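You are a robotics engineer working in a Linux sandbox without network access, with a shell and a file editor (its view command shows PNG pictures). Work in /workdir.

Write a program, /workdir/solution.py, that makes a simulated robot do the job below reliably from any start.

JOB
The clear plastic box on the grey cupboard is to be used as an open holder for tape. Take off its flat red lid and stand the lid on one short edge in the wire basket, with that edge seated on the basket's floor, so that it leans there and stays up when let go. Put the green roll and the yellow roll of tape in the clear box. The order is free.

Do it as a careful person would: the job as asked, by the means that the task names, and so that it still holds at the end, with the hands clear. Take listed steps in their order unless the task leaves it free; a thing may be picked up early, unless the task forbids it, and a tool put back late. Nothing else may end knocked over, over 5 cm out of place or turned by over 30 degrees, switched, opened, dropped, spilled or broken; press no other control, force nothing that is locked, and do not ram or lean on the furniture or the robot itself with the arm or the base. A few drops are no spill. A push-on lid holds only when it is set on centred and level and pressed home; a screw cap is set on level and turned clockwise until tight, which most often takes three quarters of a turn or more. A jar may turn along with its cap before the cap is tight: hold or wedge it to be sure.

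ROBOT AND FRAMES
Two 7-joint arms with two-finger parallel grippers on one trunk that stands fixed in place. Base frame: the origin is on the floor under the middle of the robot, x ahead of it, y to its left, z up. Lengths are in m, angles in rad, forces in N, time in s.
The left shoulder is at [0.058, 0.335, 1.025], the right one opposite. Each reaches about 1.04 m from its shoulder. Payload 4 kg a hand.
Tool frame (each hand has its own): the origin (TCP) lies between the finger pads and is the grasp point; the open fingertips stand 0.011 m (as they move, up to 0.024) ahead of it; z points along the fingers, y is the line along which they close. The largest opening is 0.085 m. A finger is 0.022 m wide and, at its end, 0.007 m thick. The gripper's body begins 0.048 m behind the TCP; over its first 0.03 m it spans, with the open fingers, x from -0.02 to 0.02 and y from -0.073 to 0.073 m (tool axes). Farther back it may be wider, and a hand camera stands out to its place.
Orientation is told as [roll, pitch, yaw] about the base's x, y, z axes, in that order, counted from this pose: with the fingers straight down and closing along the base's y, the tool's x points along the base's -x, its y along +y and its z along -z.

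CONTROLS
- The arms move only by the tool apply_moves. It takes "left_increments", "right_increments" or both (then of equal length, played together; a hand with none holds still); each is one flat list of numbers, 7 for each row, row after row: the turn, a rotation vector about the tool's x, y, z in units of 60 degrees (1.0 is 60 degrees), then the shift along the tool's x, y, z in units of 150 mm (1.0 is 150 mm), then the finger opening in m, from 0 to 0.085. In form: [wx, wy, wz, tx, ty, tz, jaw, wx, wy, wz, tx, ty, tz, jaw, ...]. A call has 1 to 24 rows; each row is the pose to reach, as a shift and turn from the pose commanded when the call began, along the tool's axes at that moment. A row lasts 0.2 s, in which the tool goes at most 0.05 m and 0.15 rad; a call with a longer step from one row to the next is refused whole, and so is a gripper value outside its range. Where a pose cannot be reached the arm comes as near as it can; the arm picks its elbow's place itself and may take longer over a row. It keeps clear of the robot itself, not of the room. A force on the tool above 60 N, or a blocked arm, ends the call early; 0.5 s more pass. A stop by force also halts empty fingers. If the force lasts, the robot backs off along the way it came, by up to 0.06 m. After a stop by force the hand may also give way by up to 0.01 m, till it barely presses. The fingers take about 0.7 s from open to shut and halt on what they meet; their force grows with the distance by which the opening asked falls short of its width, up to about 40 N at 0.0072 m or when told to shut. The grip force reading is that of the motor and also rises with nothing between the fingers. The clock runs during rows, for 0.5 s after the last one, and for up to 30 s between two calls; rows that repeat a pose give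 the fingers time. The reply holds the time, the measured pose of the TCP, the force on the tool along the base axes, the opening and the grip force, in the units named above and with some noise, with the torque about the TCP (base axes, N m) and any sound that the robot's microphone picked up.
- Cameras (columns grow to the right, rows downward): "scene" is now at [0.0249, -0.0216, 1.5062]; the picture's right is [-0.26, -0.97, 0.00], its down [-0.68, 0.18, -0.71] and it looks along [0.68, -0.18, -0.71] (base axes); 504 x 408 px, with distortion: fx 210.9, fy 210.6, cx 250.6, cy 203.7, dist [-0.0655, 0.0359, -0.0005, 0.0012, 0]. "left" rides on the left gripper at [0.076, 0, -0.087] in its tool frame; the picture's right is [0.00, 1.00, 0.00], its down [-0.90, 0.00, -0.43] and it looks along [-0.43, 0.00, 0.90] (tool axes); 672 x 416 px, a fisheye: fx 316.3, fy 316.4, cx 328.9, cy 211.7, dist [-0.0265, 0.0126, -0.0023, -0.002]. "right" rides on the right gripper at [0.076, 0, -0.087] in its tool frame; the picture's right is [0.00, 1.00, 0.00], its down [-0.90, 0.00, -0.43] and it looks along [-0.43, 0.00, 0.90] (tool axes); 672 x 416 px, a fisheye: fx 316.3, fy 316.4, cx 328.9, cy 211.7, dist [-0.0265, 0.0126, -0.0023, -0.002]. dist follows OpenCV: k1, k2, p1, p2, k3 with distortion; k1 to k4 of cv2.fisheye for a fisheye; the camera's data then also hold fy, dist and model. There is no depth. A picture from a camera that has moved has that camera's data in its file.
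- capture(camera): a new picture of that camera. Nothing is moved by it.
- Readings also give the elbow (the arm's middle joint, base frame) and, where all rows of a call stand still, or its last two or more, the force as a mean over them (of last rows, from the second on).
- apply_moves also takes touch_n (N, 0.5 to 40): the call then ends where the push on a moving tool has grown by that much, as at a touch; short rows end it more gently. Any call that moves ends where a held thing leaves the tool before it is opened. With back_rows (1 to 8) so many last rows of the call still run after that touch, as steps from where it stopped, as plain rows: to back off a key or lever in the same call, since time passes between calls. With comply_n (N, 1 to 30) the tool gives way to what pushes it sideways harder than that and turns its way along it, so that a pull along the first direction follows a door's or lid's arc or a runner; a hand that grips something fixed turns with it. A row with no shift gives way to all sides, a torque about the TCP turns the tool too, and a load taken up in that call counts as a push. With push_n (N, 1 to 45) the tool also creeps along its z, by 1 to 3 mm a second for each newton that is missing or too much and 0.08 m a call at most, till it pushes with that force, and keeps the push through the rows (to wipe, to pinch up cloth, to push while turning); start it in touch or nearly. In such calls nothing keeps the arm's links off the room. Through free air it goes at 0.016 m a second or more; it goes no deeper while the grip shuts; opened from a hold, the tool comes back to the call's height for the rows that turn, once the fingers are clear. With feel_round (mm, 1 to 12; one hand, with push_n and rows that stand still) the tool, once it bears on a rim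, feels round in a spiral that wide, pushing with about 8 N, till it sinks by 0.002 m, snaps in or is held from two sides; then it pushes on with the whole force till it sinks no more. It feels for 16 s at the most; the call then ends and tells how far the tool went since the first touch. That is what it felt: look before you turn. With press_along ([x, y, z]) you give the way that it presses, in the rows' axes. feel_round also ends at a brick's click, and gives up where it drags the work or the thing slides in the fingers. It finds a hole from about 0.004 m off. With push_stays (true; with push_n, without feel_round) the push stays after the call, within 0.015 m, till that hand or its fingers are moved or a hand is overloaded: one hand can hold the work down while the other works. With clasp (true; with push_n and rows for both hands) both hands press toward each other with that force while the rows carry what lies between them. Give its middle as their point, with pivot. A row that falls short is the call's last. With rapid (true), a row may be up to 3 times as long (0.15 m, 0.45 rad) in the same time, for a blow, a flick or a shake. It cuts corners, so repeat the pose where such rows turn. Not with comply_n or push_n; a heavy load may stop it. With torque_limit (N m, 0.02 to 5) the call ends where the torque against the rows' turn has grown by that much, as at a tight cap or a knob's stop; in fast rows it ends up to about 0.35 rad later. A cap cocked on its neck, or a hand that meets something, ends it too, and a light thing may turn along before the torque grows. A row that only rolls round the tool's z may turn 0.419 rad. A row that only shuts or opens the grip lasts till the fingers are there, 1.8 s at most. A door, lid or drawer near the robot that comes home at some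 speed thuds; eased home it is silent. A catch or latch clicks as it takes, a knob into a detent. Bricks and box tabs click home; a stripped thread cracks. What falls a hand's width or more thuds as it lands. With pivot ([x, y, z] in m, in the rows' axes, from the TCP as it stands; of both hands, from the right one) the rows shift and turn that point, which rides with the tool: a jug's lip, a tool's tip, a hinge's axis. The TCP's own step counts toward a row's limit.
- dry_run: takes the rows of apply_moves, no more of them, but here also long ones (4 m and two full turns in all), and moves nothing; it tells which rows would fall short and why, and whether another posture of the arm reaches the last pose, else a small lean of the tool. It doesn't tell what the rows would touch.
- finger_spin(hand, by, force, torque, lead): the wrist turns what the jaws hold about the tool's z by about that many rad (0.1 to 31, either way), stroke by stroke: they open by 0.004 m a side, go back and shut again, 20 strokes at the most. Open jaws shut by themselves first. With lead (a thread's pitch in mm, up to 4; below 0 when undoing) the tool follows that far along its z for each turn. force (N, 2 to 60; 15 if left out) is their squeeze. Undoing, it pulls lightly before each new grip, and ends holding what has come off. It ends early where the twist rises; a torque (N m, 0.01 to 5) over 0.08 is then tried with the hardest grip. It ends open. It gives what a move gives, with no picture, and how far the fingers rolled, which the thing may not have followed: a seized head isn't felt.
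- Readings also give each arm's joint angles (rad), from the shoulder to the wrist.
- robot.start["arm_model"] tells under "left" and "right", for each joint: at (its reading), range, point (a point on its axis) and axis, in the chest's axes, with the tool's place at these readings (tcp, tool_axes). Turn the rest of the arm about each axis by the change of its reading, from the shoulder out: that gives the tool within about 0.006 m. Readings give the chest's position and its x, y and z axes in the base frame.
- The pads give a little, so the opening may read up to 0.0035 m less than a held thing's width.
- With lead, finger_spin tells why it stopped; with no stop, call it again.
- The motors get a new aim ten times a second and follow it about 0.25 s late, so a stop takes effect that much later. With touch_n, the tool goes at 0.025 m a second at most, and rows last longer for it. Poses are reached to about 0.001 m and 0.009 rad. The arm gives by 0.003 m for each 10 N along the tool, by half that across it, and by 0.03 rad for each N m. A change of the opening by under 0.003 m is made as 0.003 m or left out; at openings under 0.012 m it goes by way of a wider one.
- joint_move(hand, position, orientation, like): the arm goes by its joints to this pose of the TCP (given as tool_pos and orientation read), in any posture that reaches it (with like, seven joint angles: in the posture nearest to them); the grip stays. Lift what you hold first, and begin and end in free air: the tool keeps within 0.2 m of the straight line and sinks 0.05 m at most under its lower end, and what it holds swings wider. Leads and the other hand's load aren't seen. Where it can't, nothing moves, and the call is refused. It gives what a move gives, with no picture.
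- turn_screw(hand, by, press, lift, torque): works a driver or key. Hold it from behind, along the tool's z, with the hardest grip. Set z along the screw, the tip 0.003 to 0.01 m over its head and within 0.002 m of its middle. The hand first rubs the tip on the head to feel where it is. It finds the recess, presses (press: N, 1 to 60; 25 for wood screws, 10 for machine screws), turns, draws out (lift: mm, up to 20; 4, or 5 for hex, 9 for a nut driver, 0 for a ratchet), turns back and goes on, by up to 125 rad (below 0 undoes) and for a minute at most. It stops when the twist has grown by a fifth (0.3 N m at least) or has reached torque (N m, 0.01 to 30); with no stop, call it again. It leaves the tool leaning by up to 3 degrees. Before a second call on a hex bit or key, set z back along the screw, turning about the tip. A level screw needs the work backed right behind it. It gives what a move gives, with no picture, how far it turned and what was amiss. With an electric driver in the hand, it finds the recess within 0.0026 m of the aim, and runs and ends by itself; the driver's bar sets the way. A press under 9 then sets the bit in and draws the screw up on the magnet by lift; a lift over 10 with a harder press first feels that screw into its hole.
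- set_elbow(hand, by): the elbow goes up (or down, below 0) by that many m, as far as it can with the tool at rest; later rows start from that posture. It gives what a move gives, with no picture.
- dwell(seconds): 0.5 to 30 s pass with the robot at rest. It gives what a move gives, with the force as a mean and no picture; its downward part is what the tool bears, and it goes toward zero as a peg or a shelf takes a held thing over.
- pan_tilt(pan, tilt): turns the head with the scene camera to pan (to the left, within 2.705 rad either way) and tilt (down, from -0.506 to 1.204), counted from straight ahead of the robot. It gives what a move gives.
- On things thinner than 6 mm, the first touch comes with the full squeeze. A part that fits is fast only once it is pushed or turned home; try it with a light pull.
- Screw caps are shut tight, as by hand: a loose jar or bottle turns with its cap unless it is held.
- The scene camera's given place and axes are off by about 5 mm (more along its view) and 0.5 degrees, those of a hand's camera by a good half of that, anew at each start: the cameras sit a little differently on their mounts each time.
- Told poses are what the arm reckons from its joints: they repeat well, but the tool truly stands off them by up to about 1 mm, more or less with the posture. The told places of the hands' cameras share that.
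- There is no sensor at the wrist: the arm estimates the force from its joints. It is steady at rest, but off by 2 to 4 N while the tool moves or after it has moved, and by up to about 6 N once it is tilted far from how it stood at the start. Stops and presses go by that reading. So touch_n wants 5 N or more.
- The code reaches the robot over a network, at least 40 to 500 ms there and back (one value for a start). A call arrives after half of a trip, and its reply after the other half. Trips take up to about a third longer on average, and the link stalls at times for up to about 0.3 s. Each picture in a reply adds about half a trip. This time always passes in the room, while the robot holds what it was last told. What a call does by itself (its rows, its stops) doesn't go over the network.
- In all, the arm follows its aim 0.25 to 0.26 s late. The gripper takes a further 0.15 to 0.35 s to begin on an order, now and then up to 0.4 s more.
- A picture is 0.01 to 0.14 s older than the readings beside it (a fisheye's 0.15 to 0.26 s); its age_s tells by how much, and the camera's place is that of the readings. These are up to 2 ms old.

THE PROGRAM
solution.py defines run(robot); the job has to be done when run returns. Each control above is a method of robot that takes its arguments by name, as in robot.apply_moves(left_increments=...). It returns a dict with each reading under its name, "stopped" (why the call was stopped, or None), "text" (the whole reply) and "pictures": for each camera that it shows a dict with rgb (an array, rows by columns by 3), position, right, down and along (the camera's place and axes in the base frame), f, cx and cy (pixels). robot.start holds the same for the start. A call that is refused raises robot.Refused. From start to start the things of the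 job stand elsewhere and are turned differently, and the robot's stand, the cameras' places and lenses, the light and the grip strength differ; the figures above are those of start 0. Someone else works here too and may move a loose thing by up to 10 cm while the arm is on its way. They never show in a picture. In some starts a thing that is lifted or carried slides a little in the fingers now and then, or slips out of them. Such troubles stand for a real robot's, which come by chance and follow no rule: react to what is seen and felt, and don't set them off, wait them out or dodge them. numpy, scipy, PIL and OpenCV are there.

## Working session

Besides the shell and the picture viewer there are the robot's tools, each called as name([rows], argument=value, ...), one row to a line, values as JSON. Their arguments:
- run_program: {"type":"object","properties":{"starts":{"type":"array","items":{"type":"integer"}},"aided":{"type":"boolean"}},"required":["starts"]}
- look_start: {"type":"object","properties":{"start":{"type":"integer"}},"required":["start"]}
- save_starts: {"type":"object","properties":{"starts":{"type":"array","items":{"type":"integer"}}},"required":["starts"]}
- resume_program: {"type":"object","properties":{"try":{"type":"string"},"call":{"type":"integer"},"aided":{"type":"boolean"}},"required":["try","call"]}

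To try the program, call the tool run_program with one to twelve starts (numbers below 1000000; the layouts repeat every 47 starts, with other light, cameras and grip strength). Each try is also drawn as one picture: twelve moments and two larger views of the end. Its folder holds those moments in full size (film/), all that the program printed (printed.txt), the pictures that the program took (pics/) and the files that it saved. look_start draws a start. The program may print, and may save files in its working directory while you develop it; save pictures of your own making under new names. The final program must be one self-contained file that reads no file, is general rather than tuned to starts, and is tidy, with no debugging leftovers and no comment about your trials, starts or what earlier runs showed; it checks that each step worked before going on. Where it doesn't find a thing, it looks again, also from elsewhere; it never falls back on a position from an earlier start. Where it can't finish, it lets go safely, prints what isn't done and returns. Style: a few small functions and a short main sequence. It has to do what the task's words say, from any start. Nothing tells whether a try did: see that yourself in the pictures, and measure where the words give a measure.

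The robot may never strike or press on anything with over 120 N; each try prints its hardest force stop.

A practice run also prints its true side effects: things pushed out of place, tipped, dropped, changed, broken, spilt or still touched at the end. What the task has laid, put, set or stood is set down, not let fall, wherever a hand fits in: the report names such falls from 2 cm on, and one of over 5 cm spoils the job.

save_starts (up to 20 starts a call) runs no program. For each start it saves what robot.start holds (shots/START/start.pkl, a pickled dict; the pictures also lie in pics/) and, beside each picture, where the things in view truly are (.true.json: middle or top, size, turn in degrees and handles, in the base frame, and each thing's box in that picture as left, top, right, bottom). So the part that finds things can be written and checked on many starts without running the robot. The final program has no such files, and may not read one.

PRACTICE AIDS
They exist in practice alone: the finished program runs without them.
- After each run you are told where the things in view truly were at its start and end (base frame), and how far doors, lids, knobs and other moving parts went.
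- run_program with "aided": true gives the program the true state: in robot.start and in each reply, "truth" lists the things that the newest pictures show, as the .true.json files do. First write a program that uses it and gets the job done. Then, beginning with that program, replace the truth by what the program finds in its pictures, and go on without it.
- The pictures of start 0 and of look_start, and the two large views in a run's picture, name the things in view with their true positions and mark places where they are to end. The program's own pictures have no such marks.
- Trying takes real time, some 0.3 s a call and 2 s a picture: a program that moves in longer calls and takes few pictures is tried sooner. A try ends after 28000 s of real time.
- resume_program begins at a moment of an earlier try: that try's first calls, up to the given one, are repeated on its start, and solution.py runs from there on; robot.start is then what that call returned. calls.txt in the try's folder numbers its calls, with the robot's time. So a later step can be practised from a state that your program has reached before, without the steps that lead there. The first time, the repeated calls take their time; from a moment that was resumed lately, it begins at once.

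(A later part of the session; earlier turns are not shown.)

```bash
cd /workdir && wc -l src/* && cat src/a_base.py src/b_vision.py
```

```text
   94 src/a_base.py
  227 src/b_vision.py
  141 src/c_arm.py
  123 src/d_robot.py
  137 src/e_look.py
  107 src/f_rolls.py
  292 src/g_lid.py
   64 src/h_main.py
 1185 total
"""Takes the lid off the clear box, stands it in the wire basket and puts both rolls of tape in the box.

Poses are 4x4 matrices in the base frame; lengths are in m and angles in degrees unless named otherwise.
"""
from contextlib import suppress
from itertools import product

import cv2
import numpy as np
from numpy.linalg import inv, norm
from scipy.ndimage import gaussian_filter, map_coordinates, uniform_filter, uniform_filter1d
from scipy.optimize import least_squares, minimize
from scipy.spatial import ConvexHull
from scipy.spatial.transform import Rotation

TOP = 0.80  # height of the cupboard's top
HANDS = ("left", "right")
OTHER = {"left": "right", "right": "left"}
ROLLS = ("green", "yellow")
OPEN = 0.085


class Failed(Exception):
    """A step did not work."""


def require(condition, trouble):
    if not condition:
        raise Failed(trouble)


def cheapest(plans, lack):
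    """The plan with the least cost, without that cost, which is its first item."""
    best = min(plans, key=lambda plan: plan[0], default=None)
    require(best is not None, lack)
    return best[1:]


# ---------------------------------------------------------------- poses

def pose(place=(0, 0, 0), axes=np.eye(3)):
    matrix = np.eye(4)
    matrix[:3, :3], matrix[:3, 3] = axes, place
    return matrix


def shift(x=0.0, y=0.0, z=0.0):
    return pose((x, y, z))


def turn(axes, *angles):
    """Successive turns about the named axes of the moving frame."""
    return pose(axes=Rotation.from_euler(axes.upper(), angles if axes[1:] else angles[0], degrees=True).as_matrix())


def nudge(step):
    """Six numbers, a shift and a rotation vector in rad, as a pose."""
    return pose(step[:3], Rotation.from_rotvec(step[3:]).as_matrix())


def difference(start, end):
    """The six numbers that lead from one pose to another, in the axes of the first."""
    step = inv(start) @ end
    return np.concatenate([step[..., :3, 3], Rotation.from_matrix(step[..., :3, :3]).as_rotvec()], axis=-1)


def near(first, second, distance, angle=180):
    step = difference(first, second)
    return norm(step[:3]) <= distance and np.degrees(norm(step[3:])) <= angle


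def apply(matrix, points):
    return np.asarray(points) @ matrix[:3, :3].T + matrix[:3, 3]


def heading(vector):
    return np.degrees(np.arctan2(vector[1], vector[0]))


def flat(place, yaw=0.0):
    """A level pose on the cupboard's top."""
    return shift(place[0], place[1], TOP) @ turn("z", yaw)


def aim(yaw, pitch, roll=0.0):
    """Tool axes with the fingers along that heading, pitched down, and the camera on top for no roll."""
    return turn("zyz", yaw, 90 + pitch, 180 + roll)


HALF_TURN = turn("z", 180)
FLIP = turn("x", 180)
BACK = shift(z=-0.06)


# ---------------------------------------------------------------- pictures

def rounded(half_x, half_y, radius, z):
    angle = np.radians(np.concatenate([np.linspace(a + 0.01, a + 89.99, 8) for a in (0, 90, 180, 270)]))
    ring = np.column_stack([np.cos(angle), np.sin(angle)])
    return np.column_stack([np.sign(ring) * [half_x - radius, half_y - radius] + radius * ring, np.full(32, z)])


# The lid's frame: origin in the middle of its top face, x along its length, z out of that face.
LID = [np.vstack([rounded(0.085 - bevel, 0.049 - bevel, 0.03 - bevel, z)
                  for bevel, z in ((0.0044, 0), (0.0013, -0.0013), (0, -0.0047), (0, -0.017))])]
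LID += [np.array(list(product((end * 0.083, end * 0.085), (-0.0245, 0.0245), (-0.006, -0.0265)))) for end in (-1, 1)]
LID_ON_BOX = shift(z=0.068)
ROLL = [np.vstack([rounded(0.031, 0.031, 0.031, 0), rounded(0.031, 0.031, 0.031, 0.019)])]
COLOURS = {"red": (lambda r, g, b: r - np.maximum(g, b) - np.maximum(g - b, 0), 0.1),
           "green": (lambda r, g, b: g - np.maximum(r, b), 0.11),
           "yellow": (lambda r, g, b: np.minimum(r, g) - b, 0.17)}


class Picture:
    """A picture with its camera (x to the right, y down, z along the view) and balls around what blocks its view."""

    def __init__(self, data, screens=np.zeros((0, 4))):
        self.screens = screens
        rgb = cv2.GaussianBlur(np.asarray(data["rgb"], np.float32), (0, 0), 0.6)
        cast = np.median(rgb[np.ptp(rgb, axis=2) < 0.3 * rgb.max(axis=2) - 8], axis=0)
        self.rgb = rgb * (cast.mean() / cast)
        self.grey = np.log(self.rgb.mean(axis=2) + 10)
        self.pose = pose(data["position"], np.column_stack([data["right"], data["down"], data["along"]]))
        self.focal, self.centre = np.array([data["f"], data["fy"]]), np.array([data["cx"], data["cy"]])
        self.dist, self.fisheye = np.array(data["dist"], float), data["model"] == "fisheye"

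    def bend(self, angle):
        """Distance from the picture's centre, in focal lengths, of a ray at that angle to the view."""
        if self.fisheye:
            return angle * np.polyval([*self.dist[::-1], 1], angle ** 2)
        radius = np.tan(np.minimum(angle, 1.2))
        return radius * np.polyval([*self.dist[[4, 1, 0]], 1], radius ** 2)

    def pixels(self, points):
        local = apply(inv(self.pose), points)
        radius = norm(local[..., :2], axis=-1, keepdims=True) + 1e-9
        angle = np.minimum(np.arctan2(radius, local[..., 2:]), 1.5)
        return local[..., :2] / radius * self.bend(angle) * self.focal + self.centre

    def rays(self, pixels):
        offset = (np.asarray(pixels, float) - self.centre) / self.focal
        radius, table = norm(offset, axis=-1, keepdims=True) + 1e-9, np.linspace(0, 1.3, 400)
        angle = np.interp(radius, self.bend(table), table)
        return np.concatenate([offset / radius * np.sin(angle), np.cos(angle)], axis=-1) @ self.pose[:3, :3].T

    def on_level(self, pixels, z):
        rays, eye = self.rays(pixels), self.pose[:3, 3]
        return eye + rays * (z - eye[2]) / np.minimum(rays[..., 2:], -1e-3)

    def sample(self, image, points):
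        pixels = self.pixels(points)
        return map_coordinates(image, [pixels[..., 1], pixels[..., 0]], order=1, mode="nearest")

    def mask(self, colour):
        measure, level = COLOURS[colour]
        return measure(*self.rgb.transpose(2, 0, 1)) > level * (self.rgb.sum(axis=2) + 30)

    def outlines(self, colour):
        """The outer borders, in pixels, of the patches of that colour, taken where it is half as strong."""
        mask, strength = self.mask(colour).astype(np.float32), COLOURS[colour][0](*self.rgb.transpose(2, 0, 1))
        near = np.ones((7, 7))
        excess = strength - (cv2.dilate(strength, near) + cv2.erode(strength, near)) / 2
        excess += 300 * (cv2.erode(mask, near[2:, 2:]) + cv2.dilate(mask, near[2:, 2:]) - 1)
        inside = (cv2.resize(excess, None, fx=3, fy=3) > 0).astype(np.uint8)
        borders = cv2.findContours(inside, cv2.RETR_EXTERNAL, cv2.CHAIN_APPROX_NONE)[0]
        return [convex((border[::4, 0] - 1) / 3) for border in borders if cv2.contourArea(border) > 300]

    def uncovered(self, pixels):
        """The pixels that are neither at the picture's edge nor at something that blocks the view."""
        to, rays = self.screens[:, :3] - self.pose[:3, 3], self.rays(pixels)
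        covered = (norm(np.cross(rays[:, None], to), axis=2) < self.screens[:, 3] + 0.005) & (rays @ to.T > 0.05)
        return pixels[~covered.any(axis=1) & inside(((0, 0), self.grey.shape[::-1]), pixels, -3)]


def area(outline):
    return ConvexHull(outline).volume


def convex(outline):
    """An outline without the notches that glare or things in front of it cut."""
    sides = ConvexHull(outline).equations
    return outline[(outline @ sides[:, :2].T + sides[:, 2]).max(axis=1) > -2.5]


def pad_edges():
    """Points on the edges of the open finger pads (tool frame), and a small step to the brighter side of each."""
    edges = [((10.2, 44, -23), (10.2, 44, 8), (0, 0.5, 0)), ((-11.4, 42.6, -22), (-11.4, 42.6, 7), (-1, 0, 0)),
             ((-8, 42.6, 11.3), (8, 42.6, 11.3), (0, 0, 1)), ((10.2, 45, -25.8), (10.2, 49, -25.8), (0, 0, 0.6)),
             ((10.2, 49.4, -23), (10.2, 49.4, -3), (0, -0.5, 0))]
    lines = [(np.linspace(a, b, 8) * side, np.tile(step, (8, 1)) * side)
             for a, b, step in edges for side in ([1, 1, 1], [1, -1, 1])]
    return [np.vstack(part) / 1000 for part in zip(*lines)]


def mount_error(picture, tool):
    """How a hand's camera truly sits, from where it shows the open fingers: a correction in its own axes."""
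    points, steps = pad_edges()
    sides = apply(inv(picture.pose) @ tool, np.array([points + steps, points - steps]))
    spread = np.array([0.002, 0.002, 0.004, 0.002, 0.002, 0.005])

    def cost(errors, grey):
        seen = np.array([apply(picture.pose @ inv(nudge(error * spread)), sides) for error in errors])
        bright, dark = picture.sample(grey, seen).transpose(1, 0, 2)
        return 0.1 * (np.array(errors) ** 2).sum(axis=1) - np.tanh(3 * (bright - dark)).sum(axis=1)

    grid = np.array([[*place, 0, 0, 0] for place in product(np.arange(-3.6, 3.7, 0.45), repeat=3)])
    best = grid[cost(grid, gaussian_filter(picture.grey, 1.2)).argmin()]
    best = minimize(lambda error: cost([error], picture.grey)[0], best, method="Nelder-Mead",
                    options={"initial_simplex": best + 0.3 * np.eye(7, 6)}).x
    return nudge(best * spread)


def fit_outline(views, parts, guess, spread):
    """Moves a body of convex parts onto its outlines in (picture, pixels) views.

    spread tells how far each of its six coordinates may be off. Returns the pose and the share of the outline
    that fits it.
    """
    planes = []
    for picture, pixels in views:
        eye, to = picture.pose[:3, 3], guess[:3, 3] - picture.pose[:3, 3]
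        facing = inv(pose(eye) @ aim(heading(to), -np.degrees(np.arcsin(to[2] / norm(to)))))
        rays = picture.rays(picture.uncovered(pixels)) @ facing[:3, :3].T
        if len(rays) > 0.3 * len(pixels):
            planes.append((facing, rays[:, :2] / np.maximum(rays[:, 2:], 0.05), 1 / picture.focal[0] + 3e-4 / norm(to)))
    if not planes:
        return guess, 0

    def gaps(step):
        found = []
        for facing, border, blur in planes:
            corners = [apply(facing @ guess @ nudge(step * spread), part) for part in parts]
            hulls = [ConvexHull(c[:, :2] / np.maximum(c[:, 2:], 0.01)).equations for c in corners]
            found.append(np.min([(border @ h[:, :2].T + h[:, 2]).max(axis=1) for h in hulls], axis=0) / blur + 0.3)
        return np.concatenate(found)

    step = np.zeros(6)
    for scale in (15, 4, 1.2):
        step = least_squares(lambda s: np.r_[scale * np.arctan(gaps(s) / scale), 2 * s], step, max_nfev=25,
                             x_scale="jac", ftol=1e-4).x
    return guess @ nudge(step * spread), np.mean(np.abs(gaps(step)) < 1.2)


def grid(frame, xs, ys):
    return apply(frame, np.stack([*np.meshgrid(xs, ys), np.zeros((len(ys), len(xs)))], axis=-1))


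def greyish(picture):
    """Where the picture is neither coloured nor black."""
    coloured = np.ptp(picture.rgb, axis=2) > 0.35 * picture.rgb.max(axis=2) + 5
    black = uniform_filter(picture.grey, 3) < np.median(picture.grey) - 0.9
    return cv2.dilate((coloured | black).astype(np.uint8), np.ones((5, 5))) == 0


def fit_rim(pictures, guess):
    """Finds the open box within 12 cm of a guess by its faintly brighter rim. Returns its pose and the match."""
    steps, edges = np.arange(-220, 221) / 1000, 0
    points = grid(guess @ shift(z=0.06), steps, steps)
    for picture in pictures:
        slope = np.array(np.gradient(gaussian_filter(picture.sample(picture.grey, points), 1)))
        slope *= picture.sample(1.0 * greyish(picture), points) / np.hypot(norm(slope, axis=0), 0.006)
        edges -= (np.gradient(slope[0], axis=0) + np.gradient(slope[1], axis=1)) / len(pictures)

    def match(yaw):
        rim = apply(turn("z", yaw), rounded(81, 45, 27, 0))[:, :2] + 100
        shape = cv2.fillConvexPoly(np.zeros((201, 201)), np.round(16 * rim).astype(int), 1 / 460, shift=4)
        score = cv2.filter2D(edges, -1, shape)[100:-100, 100:-100]
        row, column = np.unravel_index(score.argmax(), score.shape)
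        return score.max(), yaw, steps[100 + column], steps[100 + row]

    score, yaw, x, y = max(map(match, np.arange(-40, 41)))
    return guess @ shift(x, y) @ turn("z", yaw), score


def fine_pattern(picture):
    """1 where the picture shows fine grey detail, such as wires."""
    detail, grey = gaussian_filter(np.abs(picture.grey - gaussian_filter(picture.grey, 1.5)), 1.0), greyish(picture)
    return 1.0 * (grey & (detail > 0.004 + 1.8 * np.median(detail[grey])))


def basket_guess(picture, room):
    """The place on the cupboard that looks most like wire mesh."""
    points = grid(room @ shift(z=0.02), np.arange(-0.34, 0.42, 0.002), np.arange(-0.21, 0.24, 0.002))
    mesh = picture.sample(fine_pattern(picture), points) * ~inside(CLEANER, apply(inv(room), points), 0.02)
    mesh = gaussian_filter(uniform_filter(mesh, 35, mode="constant"), 5)
    return points[np.unravel_index(mesh.argmax(), mesh.shape)]


def fit_basket(picture, place):
    """Finds the basket within 3 cm of a place by its rim, handle and mesh. Returns its pose and the match."""
    steps, pattern = np.arange(-100, 101) / 1000, fine_pattern(picture)

    def at(image, dx=0, dy=0):
        return image[70 + dy:131 + dy, 70 + dx:131 + dx]

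    def wires(image, axis, length):
        ridge = image - (np.roll(image, 3, axis) + np.roll(image, -3, axis)) / 2
        return uniform_filter1d(np.clip(ridge, -0.15, 0.15), length, 1 - axis)

    def match(yaw):
        floor, rim, bar = (grid(flat(place, yaw) @ shift(z=z), steps, steps) for z in (0.006, 0.031, 0.0585))
        grey, mesh = picture.sample(picture.grey, rim), picture.sample(pattern, rim) * picture.sample(pattern, floor)
        sides, ends, handle = wires(grey, 0, 115), wires(grey, 1, 67), wires(picture.sample(picture.grey, bar), 1, 57)
        score = 1.5 * (at(sides, dy=35) + at(sides, dy=-35)) + at(ends, 59) + at(ends, -59) + at(handle)
        score += at(3 * uniform_filter(np.abs(ends), (5, 117)) + 1.5 * uniform_filter(mesh, (73, 121)))
        row, column = np.unravel_index(score.argmax(), score.shape)
        return score.max(), yaw, steps[70 + column], steps[70 + row]

    rough = max(map(match, np.arange(0, 180, 3)))[1]
    score, yaw, x, y = max(map(match, rough + np.arange(-3, 3.1, 0.5)))
    return flat(place, yaw) @ shift(x, y), score


def inside(block, points, margin=0.0):
    low, high = np.array(block)
    return ((points > low - margin) & (points < high + margin)).all(axis=-1)


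CLEANER = ((0.27, -0.085, 0), (0.63, 0.105, 0.15))
```

```bash
cd /workdir && cat src/c_arm.py src/d_robot.py
```

```text
# ---------------------------------------------------------------- what the arms reach and what they would touch

SHOULDER = {"left": np.array([0.06, 0.33, 1.025]), "right": np.array([0.06, -0.33, 1.025])}
SENSE = {"left": np.array([-1, 1, 1, 1, 1, 1, 1]), "right": np.array([1, 1, -1, 1, -1, 1, -1])}
LIMITS = np.array([3.054, 2.199, 3.054, 2.53, 3.054, 2.042, 3.054])
LINKS = (0.4208, 0.3143, 0.3095)
REACH = 0.727
CAMERA = shift(0.076, 0, -0.087) @ turn("yz", -25.57, 90)

# Upright blocks in each thing's frame: middle x and y, half sizes, bottom, top, corner radius, wall thickness.
# What must not be brushed is drawn larger than it is.
BLOCKS = {"room": [(0.1425, 0.0175, 0.4875, 0.2225, -0.8, -0.005, 0, 1),  # cupboard
                   (0, -0.72, 2, 0.5, -0.8, 2, 0, 1),  # wall
                   (0.445, 0.01, 0.185, 0.105, 0, 0.15, 0, 1),  # cleaner
                   (0.255, -0.2, 0.03, 0.025, 0, 0.21, 0, 1),  # its plug
                   (0.275, -0.14, 0.025, 0.06, 0, 0.07, 0, 1)],  # its cord
          "box": [(0, 0, 0.081, 0.045, 0.05, 0.061, 0.028, 0.008), (0, 0, 0.076, 0.04, 0, 0.05, 0.024, 0.003)],
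          "lid": [(0, 0, 0.091, 0.055, -0.023, 0.006, 0.036, 1), (0, 0, 0.091, 0.031, -0.034, 0, 0, 1)],
          "basket": [(0, 0, 0.062, 0.039, 0, 0.033, 0, 1), (0, 0, 0.003, 0.038, 0, 0.061, 0, 1)],
          "green": [(0, 0, 0.031, 0.031, 0, 0.019, 0.031, 1)],
          "yellow": [(0, 0, 0.031, 0.031, 0, 0.019, 0.031, 1)]}


def joint_pair(swing, bend):
    return Rotation.from_euler("ZY", np.column_stack([swing, bend])).as_matrix()


def forward(hand, joints):
    """The tool's poses at these sets of joint angles."""
    q, tools = (joints * SENSE[hand]).T, np.array([pose(SHOULDER[hand])] * len(joints))
    for swing, bend, length in zip([*q[:6:2], q[6] + np.pi], [*q[1::2], 0 * q[6]], [*LINKS, 0]):
        tools[:, :3, :3] = tools[:, :3, :3] @ joint_pair(swing, bend)
        tools = tools @ shift(z=length)
    return tools


def to_wrist(hand, tools):
    return tools[..., :3, 3] - LINKS[2] * tools[..., :3, 2] - SHOULDER[hand]


def inverse(hand, tools, swivel=0.2, flip=1):
    """Joint angles for these poses, with the elbow swung outward by swivel (rad) and the wrist bent either way."""
    def angles(axes, vectors, sign=1):
        x, y, z = np.einsum("nij,ni->jn", axes, vectors)
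        return np.arctan2(sign * y, sign * x), sign * np.arctan2(np.hypot(x, y), z)

    axes, reach, q = np.array([np.eye(3)] * len(tools)), to_wrist(hand, tools), []
    span = norm(reach, axis=1, keepdims=True)
    along = (LINKS[0] ** 2 - LINKS[1] ** 2 + span ** 2) / (2 * span)
    outward = joint_pair(*angles(axes, reach)) @ [-np.cos(swivel), -SENSE[hand][0] * np.sin(swivel), 0]
    elbow = along * reach / span + np.sqrt(np.maximum(LINKS[0] ** 2 - along ** 2, 1e-4)) * outward
    for link, sign in ((elbow, 1), (reach - elbow, 1), (tools[:, :3, 2], flip)):
        q += angles(axes, link, sign)
        axes = axes @ joint_pair(*q[-2:])
    return np.column_stack([*q, angles(axes, -tools[:, :3, 0])[0]]) * SENSE[hand]


def reaches(hand, tools):
    bends = np.abs(inverse(hand, tools)[:, 1::2])
    return (norm(to_wrist(hand, tools), axis=1) < REACH) & (bends < LIMITS[1::2] - 0.1).all(axis=1)


def strain(hand, tools):
    """A cost that grows as poses stretch the arm or bend its joints far."""
    bends = np.abs(inverse(hand, tools)[:, 1::2]) - LIMITS[1::2]
    return 10 * np.maximum(norm(to_wrist(hand, tools), axis=1) - 0.68, 0) + 2 * np.maximum(bends + 0.6, 0).sum(axis=1)


def path(poses, step=0.045, angle=0.14):
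    """Poses along straight lines through the given ones, no farther apart than a row may go."""
    found = []
    for start, end in zip(poses, poses[1:]):
        way = difference(start, end)
        count = int(max(norm(way[:3]) / step, norm(way[3:]) / min(angle, 12 * step))) + 1
        found += [start @ nudge(way * (i + 1) / count) for i in range(count)]
    return np.array(found)


def posture(hand, poses, now):
    """Joint angles for the first pose that leave the joints the most room on the way through the others."""
    tools, rated = path([poses[0], *poses]), []
    for swivel, flip in product((0.2, 0.55, -0.15, 0.9), (1, -1)):
        q = np.unwrap(inverse(hand, tools, swivel, flip), axis=0)
        spare = min((LIMITS - np.abs(q)).min(), 0.45)
        rated.append((0.3 * abs(swivel - 0.2) + 0.04 * np.abs(q[0] - now).max() - spare, q[0]))
    return min(rated, key=lambda pair: pair[0])[1]


def tip(jaw):
    """How far the fingertips stand ahead of the TCP at that opening."""
    return np.sqrt(0.0575 ** 2 - (jaw / 2 - 0.0056) ** 2) - 0.033


def hand_balls(jaw):
    """The hand as balls (x, y, z, radius) in the tool's frame."""
    half, end = jaw / 2, tip(jaw)
    finger = [(0.0075, half + 0.0035, end - 0.0035, 0.0035), (0.005, half + 0.0065, end - 0.02, 0.0065),
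              (0.003, half + 0.011, end - 0.036, 0.011), (0.006, half + 0.018, end - 0.05, 0.014),
              (0.004, half / 2 + 0.036, end - 0.07, 0.014), (0.002, 0.051 + jaw / 10, -0.066 - jaw / 5, 0.012)]
    body = [(0, 0, z, 0.04) for z in (-0.1, -0.13)] + [(0, 0, z, 0.047) for z in (-0.18, -0.22, -0.26, -0.31)]
    body += [(0.08, 0, -0.102, 0.024), (0.058, 0.025, -0.17, 0.027), (0.058, -0.025, -0.17, 0.027),
             (-0.044, 0, -0.115, 0.017)]
    return np.vstack([np.array(finger) * [x, y, 1, 1] for x in (-1, 1) for y in (-1, 1)] + [body])


def placed(balls, where):
    return np.c_[apply(where, balls[:, :3]), balls[:, 3]]


def beyond(*gaps):
    """Signed distance to a block from the signed distances to its faces."""
    return norm(np.maximum(gaps, 0), axis=0) + np.minimum(np.max(gaps, axis=0), 0)


def clearance(tools, balls, scene, *ignored):
    """For each pose, the least distance between balls that ride with it and the things of the scene."""
    least = np.ones(len(tools))
    for name in scene.keys() - ignored:
        x, y, z = (inv(scene[name]) @ tools @ np.c_[balls[:, :3], np.ones(len(balls))].T).transpose(1, 0, 2)[:3]
        for mid_x, mid_y, half_x, half_y, low, high, radius, wall in BLOCKS[name]:
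            side = beyond(np.abs(x - mid_x) - half_x + radius, np.abs(y - mid_y) - half_y + radius) - radius
            gap = beyond(np.maximum(side, -side - wall), np.maximum(low - z, z - high))
            least = np.minimum(least, (gap - balls[:, 3]).min(axis=1))
    return least


def between_hands(tools, jaw, other, other_jaw):
    """For each pose of one hand, its least distance from the other hand."""
    own, others = hand_balls(jaw), hand_balls(other_jaw)
    centres = np.array([apply(inv(other) @ tool, own[:, :3]) for tool in tools])
    return (norm(centres[:, :, None] - others[:, :3], axis=-1) - own[:, 3:] - others[:, 3]).min(axis=(1, 2))


def lifted(hand, tool, height, balls=hand_balls(OPEN)):
    """The pose raised until the balls are over that height, and drawn back into the arm's reach."""
    tool = shift(z=max(0, height - (apply(tool, balls[:, :3])[:, 2] - balls[:, 3]).min())) @ tool
    reach = to_wrist(hand, tool)
    allowed = np.sqrt(REACH ** 2 - reach[2] ** 2) - 0.001
    return shift(*reach[:2] * min(0, allowed / norm(reach[:2]) - 1)) @ tool


# ---------------------------------------------------------------- the robot

OVER_ALL = TOP + 0.23


class Arms:
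    """The robot's controls in terms of poses, with the latest readings."""

    def __init__(self, robot):
        self.robot, self.readings = robot, robot.start
        self.jaw, self.ordered = dict.fromkeys(HANDS, OPEN), {hand: self.tool(hand) for hand in HANDS}
        self.mount = {hand: mount_error(Picture(robot.start["pictures"][hand]), self.tool(hand)) for hand in HANDS}

    def call(self, control, **arguments):
        try:
            self.readings = getattr(self.robot, control)(**arguments)
        except self.robot.Refused as refusal:
            raise Failed(f"{control} was refused: {refusal}") from None

    def tool(self, hand):
        axes = Rotation.from_euler("xyz", self.readings[f"{hand}_orientation"]).as_matrix() * [-1, 1, -1]
        return pose(self.readings[f"{hand}_tool_pos"], axes)

    def joints(self, hand):
        return np.array(self.readings[f"{hand}_joint angles"])

    def width(self, hand):
        return self.readings[f"{hand}_grip_width"]

    def force(self, hand):
        return self.readings[f"{hand}_wrist_force"]

    def picture(self, camera, *screens):
        self.call("dwell", seconds=0.5)
        hands = [placed(hand_balls(self.width(hand)), self.tool(hand)) for hand in HANDS]
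        picture = Picture(self.robot.capture(camera=camera)["pictures"][camera], np.vstack([*hands, *screens]))
        picture.pose = picture.pose @ self.mount.get(camera, np.eye(4))
        return picture

    def rows(self, hand, poses):
        steps = [difference(self.ordered[hand], target) for target in poses]
        rows = [[*step[3:] / np.radians(60), *step[:3] / 0.15, self.jaw[hand]] for step in steps]
        return {f"{hand}_increments": np.ravel(rows).tolist()}

    def grip(self, hand, *openings):
        """Drives the fingers to each opening in turn and tells where they halted."""
        for self.jaw[hand] in openings:
            self.call("apply_moves", **self.rows(hand, [self.ordered[hand]] * 2))
        return self.width(hand)

    def feel(self, hand, *targets, step=0.045, **limits):
        """Goes through the poses on straight lines and tells whether something stopped the hand."""
        poses = path([self.ordered[hand], *targets], step)
        for part in np.array_split(poses, -(-len(poses) // 22)):
            self.call("apply_moves", **self.rows(hand, part), **limits)
            arrived = not self.readings["stopped"] and near(part[-1], self.tool(hand), 0.012, 5)
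            self.ordered[hand] = part[-1] if arrived else self.tool(hand)
            if self.readings["stopped"]:
                return True
        return False

    def move(self, hand, *targets, **options):
        if self.feel(hand, *targets, **options) or not near(self.tool(hand), targets[-1], 0.008, 4):
            raise Failed(f"the {hand} hand did not get there: {self.readings['stopped'] or 'out of reach'}")

    def swing(self, hand, target, like):
        angles = Rotation.from_matrix(target[:3, :3] * [-1, 1, -1]).as_euler("xyz")
        for wish in ({"like": like.tolist()}, {}):
            with suppress(Failed):
                self.call("joint_move", hand=hand, position=target[:3, 3].tolist(), orientation=angles.tolist(), **wish)
                self.ordered[hand] = target if near(target, self.tool(hand), 0.003, 1) else self.tool(hand)
                return
        self.move(hand, target)

    def rise(self, hand):
        high = lifted(hand, self.tool(hand), OVER_ALL)
        if not near(high, self.tool(hand), 0.005):
            self.move(hand, high)

    def travel(self, hand, scene, target, *later):
        """Takes an empty hand over all things to a pose, in a posture that also suits the later poses."""
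        high = lifted(hand, target, OVER_ALL)
        self.rise(hand)
        like = posture(hand, [high, target, *later], self.joints(hand))
        swept = forward(hand, np.linspace(self.joints(hand), like, 30))
        if clearance(swept, hand_balls(OPEN), scene).min() < 0.015 or np.abs(like - self.joints(hand)).max() > 3.2:
            self.rest(hand, scene)
            self.swing(hand, lifted(hand, pose(self.tool(hand)[:3, 3], high[:3, :3]), OVER_ALL + 0.06), like)
        self.swing(hand, high, like)
        self.move(hand, target)

    def carry(self, hand, scene, load, *targets):
        """Takes a held thing, given as balls in the tool's frame, to the poses by the lowest free way."""
        balls = np.vstack([hand_balls(0.02), load])
        for height in np.arange(TOP + 0.03, OVER_ALL + 0.01, 0.02):
            way = [lifted(hand, tool, height, balls) for tool in (self.tool(hand), targets[0])]
            if clearance(path(way, 0.02), balls, scene).min() > 0.015:
                break
        self.move(hand, way[0], step=0.025)
        if "in reach" not in self.robot.dry_run(**self.rows(hand, path(way, 0.2, 0.3)))["text"]:
            self.swing(hand, lifted(hand, way[1], OVER_ALL, balls), posture(hand, [way[1], *targets], self.joints(hand)))
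        self.move(hand, way[1], targets[0], step=0.025)

    def rest(self, hand, scene):
        """Parks an arm high up and beside the work."""
        bearing = heading(scene["room"][:3, 3] - SHOULDER[hand]) + (42 if hand == "left" else -18)
        joints = np.array([np.radians(bearing), 0.25, 0, 1.3, 0, 1.25, 0]) * SENSE[hand]
        if np.abs(joints - self.joints(hand)).max() > 0.3:
            self.rise(hand)
            self.swing(hand, forward(hand, joints[None])[0], joints)

    def let_go(self, hand):
        """Lowers what a hand holds until it rests, opens the fingers and draws them clear."""
        if self.jaw[hand] == 0 and self.width(hand) > 0.002:
            self.feel(hand, shift(z=TOP - self.tool(hand)[2, 3]) @ self.tool(hand), step=0.005, touch_n=7)
        if self.jaw[hand] < OPEN:
            self.grip(hand, min(max(self.width(hand), 0.015) + 0.015, OPEN))
        if self.tool(hand)[2, 3] < OVER_ALL - 0.05:
            self.feel(hand, self.tool(hand) @ BACK, step=0.005, touch_n=15)
        self.feel(hand, lifted(hand, self.tool(hand), OVER_ALL), step=0.02)
        self.grip(hand, OPEN)
```

```bash
cd /workdir && cat src/e_look.py src/f_rolls.py
```

```text
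# ---------------------------------------------------------------- finding things

# How far a thing's place (m) and turn (rad) may be off a guess.
LEVEL = np.array([0.02, 0.02, 1e-5, 1e-5, 1e-5, 0.2])
IN_HAND = np.array([0.01, 0.01, 0.001, 0.02, 0.02, 0.2])
LOOSE = np.array([0.01, 0.01, 0.01, 0.2, 0.2, 0.2])
ANYHOW = np.array([0.03, 0.03, 0.03, 0.6, 0.6, 0.6])
CUPBOARD = ((-0.345, -0.205, -0.01), (0.63, 0.24, 0.2))
# The places on the cupboard that the left and the right hand look at, first and when something is not found.
SIGHTS = (((0.07, 0.08, 0), (-0.24, 0.08, 0)), ((0.18, 0.16, 0), (-0.12, -0.06, 0)), ((0.04, -0.05, 0), (-0.3, 0.16, 0)))


def look_at(arms, scene, hand, target, distance, liking=None):
    """Brings a hand's camera to the free viewpoint that is liked best; by default a steep one."""
    bearing = heading(target - SHOULDER[hand])
    angles = np.array(list(product(range(-100, 101, 10), range(25, 76, 10))))
    tools = np.array([pose(target) @ aim(bearing + yaw, pitch, 90) @ shift(z=-distance) @ inv(CAMERA)
                      for yaw, pitch in angles])
    rating = liking(tools @ CAMERA) if liking else -np.abs(angles - [0, 65]) @ [0.004, 0.02]
    free = reaches(hand, tools) & (clearance(tools, hand_balls(OPEN), scene) > 0.04)
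    free &= between_hands(tools, OPEN, arms.tool(OTHER[hand]), OPEN) > 0.04
    arms.travel(hand, scene, *cheapest(zip(-rating[free], tools[free]), "there is no free viewpoint"))


def best_fit(fits, least):
    """Of (pose, match) pairs, the pose that matches best, or None if none matches well enough."""
    found, match = max(fits, key=lambda fit: fit[1], default=(None, 0))
    note("fit", traceback.extract_stack()[-2].name, float(match), found is not None and (found[:3, 3], round(heading(found[:, 0]), 1), found[2, :3].round(2)))  #D
    return found if match > least else None


def spot(pictures, colour, parts, rests, spread, allowed, least=0.65):
    """The pose of a thing of that colour that lies about as in one of the rests, at an allowed place; or None."""
    corners, fits = np.vstack(parts), []
    for picture in pictures:
        for outline, rest in product(picture.outlines(colour), rests):
            ground = picture.on_level(outline, TOP + apply(rest, corners)[:, 2].mean())
            middle, sides, yaw = cv2.minAreaRect(ground[:, :2].astype(np.float32))
            if 0.6 < max(sides) / np.ptp(corners[:, 0]) < 2 and allowed(np.r_[middle, TOP]):
                guess = flat(middle, yaw + 90 * (sides[1] > sides[0])) @ rest
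                fits.append(fit_outline([(picture, outline)], parts, guess, spread))
    return best_fit(fits, least)


def follow(pictures, colour, parts, guess, spread):
    """The pose of a thing of that colour near a guess, or None."""
    views, size = [], np.ptp(np.vstack(parts))
    for picture in pictures:
        to = guess[:3, 3] - picture.pose[:3, 3]
        close = [outline for outline in picture.outlines(colour)
                 if np.median(norm(np.cross(picture.rays(outline), to), axis=1)) < 0.8 * size]
        views += [(picture, outline) for outline in sorted(close, key=area)[-1:]]
    return best_fit([fit_outline(views, parts, guess, spread)], 0.5)


def box_under(lid):
    """The pose of the box that a lid sits on, with its y toward the robot."""
    return flat(lid[:3, 3], heading(lid[:, 0]) + 180 * (lid[:2, 1] @ lid[:2, 3] > 0))


def find_room(arms):
    """The cupboard's frame, which the closed box marks: from the first pictures or else from a sweep of the head."""
    pictures = map(Picture, arms.robot.start["pictures"].values())
    for pan in (0, 0.8, -0.8, None):
        lid = spot(pictures, "red", LID, [LID_ON_BOX], LEVEL, lambda place: norm(place[:2]) < 1.2, 0.55)
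        if lid is not None:
            return box_under(lid)
        require(pan is not None, "the box with the red lid is nowhere to be seen")
        for hand in HANDS:
            arms.rest(hand, {"room": turn("z", np.degrees(pan)) @ shift(0.8)})
        arms.call("pan_tilt", pan=pan, tilt=0.75)
        pictures = [arms.picture("scene")]


def is_closed(scene):
    return abs(scene["lid"][2, 3] - TOP - LID_ON_BOX[2, 3]) < 0.005 and scene["lid"][2, 2] > 0.995


def is_standing(scene):
    if "lid" not in scene or "basket" not in scene:
        return False
    foot = min(apply(inv(scene["basket"]) @ scene["lid"], [[0.085, 0, 0], [-0.085, 0, 0]]), key=lambda end: end[2])
    return abs(scene["lid"][2, 0]) > 0.85 and inside(((-0.057, -0.034, 0), (0.057, 0.034, 0.028)), foot)


def is_stored(scene, colour):
    return colour in scene and "box" in scene and inside(
        ((-0.07, -0.035, 0), (0.07, 0.035, 0.045)), apply(inv(scene["box"]) @ scene[colour], [0, 0, 0.0095]))


def spot_anyhow(pictures, room, colour, parts, rests, poses):
    """Looks on the cupboard for a thing that lies level in one of its rests, or else from any of the poses."""
    def allowed(place):
        return inside(CUPBOARD, apply(inv(room), place)) and not inside(CLEANER, apply(inv(room), place), 0.01)

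    found = spot(pictures, colour, parts, rests, LEVEL, allowed)
    if found is not None:
        return found
    found = spot(pictures, colour, parts, poses, ANYHOW, allowed, 0.5)
    return found if found is None else follow(pictures, colour, parts, found, ANYHOW)


def spot_all(pictures, scene):
    """The poses of the job's things in the pictures; None for those that are not found."""
    room, found = scene["room"], {}
    for colour in ROLLS:
        poses = [shift(z=0.03) @ turn("x", angle) for angle in (0, 60, -60)]
        roll = spot_anyhow(pictures, room, colour, ROLL, [np.eye(4)], poses)
        found[colour] = roll if roll is None or roll[2, 2] > 0 else roll @ shift(z=0.019) @ FLIP
    lid = follow(pictures, "red", LID, scene["lid"], LOOSE) if is_standing(scene) else None
    if lid is not None and is_standing({**scene, "lid": lid}):
        basket = scene["basket"]
    else:
        poses = [shift(z=0.045) @ turn("yx", *angles) for angles in product((25, -25), (20, -20, 160, 200))]
        lid = spot_anyhow(pictures, room, "red", LID, [LID_ON_BOX, shift(z=0.027), FLIP], poses)
        basket = best_fit([fit_basket(pictures[0], basket_guess(pictures[0], room))], 1.2)
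    closed = lid is not None and is_closed({"lid": lid})
    box = box_under(lid) if closed else best_fit([fit_rim(pictures, scene.get("box", room))], 0.45)
    return {**found, "lid": lid, "basket": basket, "box": box}


def survey(arms, scene):
    """Looks over the cupboard with both hands, from other places too if need be, and brings the scene up to date."""
    missing = {"lid", "box", "basket", *ROLLS}
    for sights in SIGHTS:
        for hand, sight in zip(HANDS[::-1], sights[::-1]):
            look_at(arms, scene, hand, apply(scene["room"], sight), 0.38)
        for name, found in spot_all([arms.picture(hand) for hand in HANDS], scene).items():
            if found is not None and name in missing:
                scene[name] = found
                missing.remove(name)
        note_scene(scene, missing)  #D
        if not missing:
            return
    raise Failed("not found: " + ", ".join(sorted(missing)))


# ---------------------------------------------------------------- the rolls

ROLL_BALLS = np.array([[0.0215 * np.cos(a), 0.0215 * np.sin(a), 0.0095, 0.0095] for a in np.arange(8) * np.pi / 4])
HOVER = shift(z=0.08)
SPINS = np.array([turn("z", yaw) for yaw in range(0, 360, 10)])


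def roll_grips():
    """Grips on a roll, by its wall or across it: the tool's pose, the opening before, the width and a cost."""
    for tilt in range(0, 65, 8):
        lean = np.radians(tilt)
        height = 0.003 + 0.011 * np.sin(lean)
        ahead = (0.011 / np.cos(lean) - 0.011 * np.cos(lean) + (0.019 - height) * np.tan(lean)) / 2
        kinds = [(ahead, side * 0.0213, 0.038, 0.019) for side in (1, -1) if tilt < 35] + [(0.004, 0, OPEN, 0.062)]
        for x, y, opening, width in kinds:
            yield shift(x, y, height) @ aim(0, 90 - tilt) @ shift(z=-tip(width)), opening, width, 2 * lean ** 2


def room_for(hand, tools, jaw, scene, *ignored):
    """The clearance of poses that are approached from above; -1 for those out of reach."""
    room = np.full(len(tools), -1.0)
    bearing = heading(tools[:, :3, 3].mean(axis=0) - SHOULDER[hand])
    able = (norm(to_wrist(hand, tools), axis=1) < REACH) & (tools[:, :3, 0] @ turn("z", bearing)[:3, 0] > -0.3)
    if able.any():
        able[able] = reaches(hand, tools[able]) & reaches(hand, shift(z=0.06) @ tools[able])
        room[able] = np.minimum(*(clearance(shift(z=z) @ tools[able], hand_balls(jaw), scene, *ignored)
                                  for z in (0, 0.05)))
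    return room


def roll_plans(scene, colour, goals, costs):
    """Ways to take a roll to one of the goals: cost, hand, grip, opening, width and the two tool poses."""
    goals, costs = (goals[:, None] @ SPINS).reshape(-1, 4, 4), np.repeat(costs, len(SPINS))
    for hand, (grip, opening, width, cost) in product(HANDS, roll_grips()):
        picks, places = scene[colour] @ SPINS @ grip, goals @ grip
        at_pick = np.minimum(room_for(hand, picks, opening, scene, colour), 0.007)
        if at_pick.max() > 0.002 and len(places):
            at_place = np.minimum(room_for(hand, places, width + 0.01, scene, colour), 0.006)
            pick = (200 * at_pick - norm(to_wrist(hand, picks), axis=1)).argmax()
            total = np.where(at_place > 0, cost + costs - 200 * (at_place + at_pick[pick]), np.inf)
            if at_place.max() > 0:
                yield total.min(), hand, grip, opening, width, picks[pick], places[total.argmin()]


def plans_to_store(scene, colour):
    """Plans that set a roll, level or leaning, with its lowest edge on the box's floor; the far end is filled first."""
    leans = [turn("xy", across, along) for across, along in product(range(-16, 17, 8), range(-24, 25, 6))]
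    goals = np.array([scene["box"] @ shift(x, 0, 0.004 + 0.031 * norm(lean[:2, 2])) @ lean
                      for x in (0.036, -0.036) for lean in leans])
    goals = goals[clearance(goals, ROLL_BALLS, scene, colour, "box", "lid") > -0.003]
    costs = 30 * (goals[:, 2, 3] - TOP) - 10 * apply(inv(scene["box"]), goals[:, :3, 3])[:, 0]
    return roll_plans(scene, colour, goals, costs)


def plans_to_set_aside(scene, colour):
    """Plans that put a roll on a free place of the cupboard where it is out of the way and easy to reach."""
    goals = np.array([scene["room"] @ shift(x, y) for x in np.arange(-0.29, -0.03, 0.04) for y in (-0.14, 0.14, 0.18)])
    goals = goals[[not blocks_hold({**scene, colour: goal}, colour, 0.02) for goal in goals]]
    free = clearance(goals, ROLL_BALLS, scene, "room")
    costs = norm(goals[:, :3, 3] - scene[colour][:3, 3], axis=1) - 10 * np.minimum(free, 0.08)
    return roll_plans(scene, colour, goals[free > 0.02], costs[free > 0.02])


def pick_roll(arms, scene, colour, hand, opening, width, pick):
    """From above the roll: looks at it once more, goes down and grips it."""
    roll = follow([arms.picture(hand)], colour, ROLL, scene[colour], LEVEL)
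    require(roll is not None and near(roll, scene[colour], 0.01), f"the {colour} roll is no longer there")
    pick = shift(*roll[:3, 3] - scene[colour][:3, 3]) @ pick
    arms.grip(hand, opening)
    arms.move(hand, shift(z=0.05) @ pick, pick, step=0.005, touch_n=10)
    require(abs(arms.grip(hand, 0) - width) < 0.006, f"the fingers missed the {colour} roll")
    del scene[colour]


def move_roll(arms, scene, colour, plans):
    hand, grip, opening, width, pick, place = cheapest(plans, f"the {colour} roll is out of reach")
    note("roll plan", colour, hand, width, pick[2, 2], place[2, 2], (inv(scene["box"]) @ place @ inv(grip))[:3, 2:].T.ravel())  #D
    load, into_box = placed(ROLL_BALLS, inv(grip)), is_stored({**scene, colour: place @ inv(grip)}, colour)
    arms.rest(OTHER[hand], scene)
    arms.travel(hand, scene, lifted(hand, HOVER @ pick, 0), pick, HOVER @ pick, HOVER @ place, place)
    pick_roll(arms, scene, colour, hand, opening, width, pick)
    arms.carry(hand, scene, load, lifted(hand, HOVER @ place, 0), place)
    if into_box and not box_is_there(arms, scene, hand):
        place = pick
        arms.carry(hand, scene, load, lifted(hand, HOVER @ place, 0), place)
    require(abs(arms.width(hand) - width) < 0.006, f"the {colour} roll slipped")
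    arms.feel(hand, shift(z=0.06) @ place, place, step=0.005, touch_n=8)
    arms.grip(hand, width + 0.003, width + 0.012)
    scene[colour] = arms.tool(hand) @ inv(grip)
    arms.move(hand, shift(z=0.06) @ place, lifted(hand, HOVER @ place, 0), step=0.01)
    arms.rise(hand)
    arms.grip(hand, OPEN)


def box_is_there(arms, scene, hand):
    """Whether the open box still stands where it stood, as the hand over it sees it, or else the other hand."""
    for camera in (hand, OTHER[hand]):
        if camera != hand:
            look_at(arms, scene, camera, scene["box"][:3, 3], 0.35)
        box = best_fit([fit_rim([arms.picture(camera)], scene["box"])], 0.3)
        if camera != hand:
            arms.rest(camera, scene)
        if box is not None and near(box, scene["box"], 0.008, 5):
            return True
    return False
```

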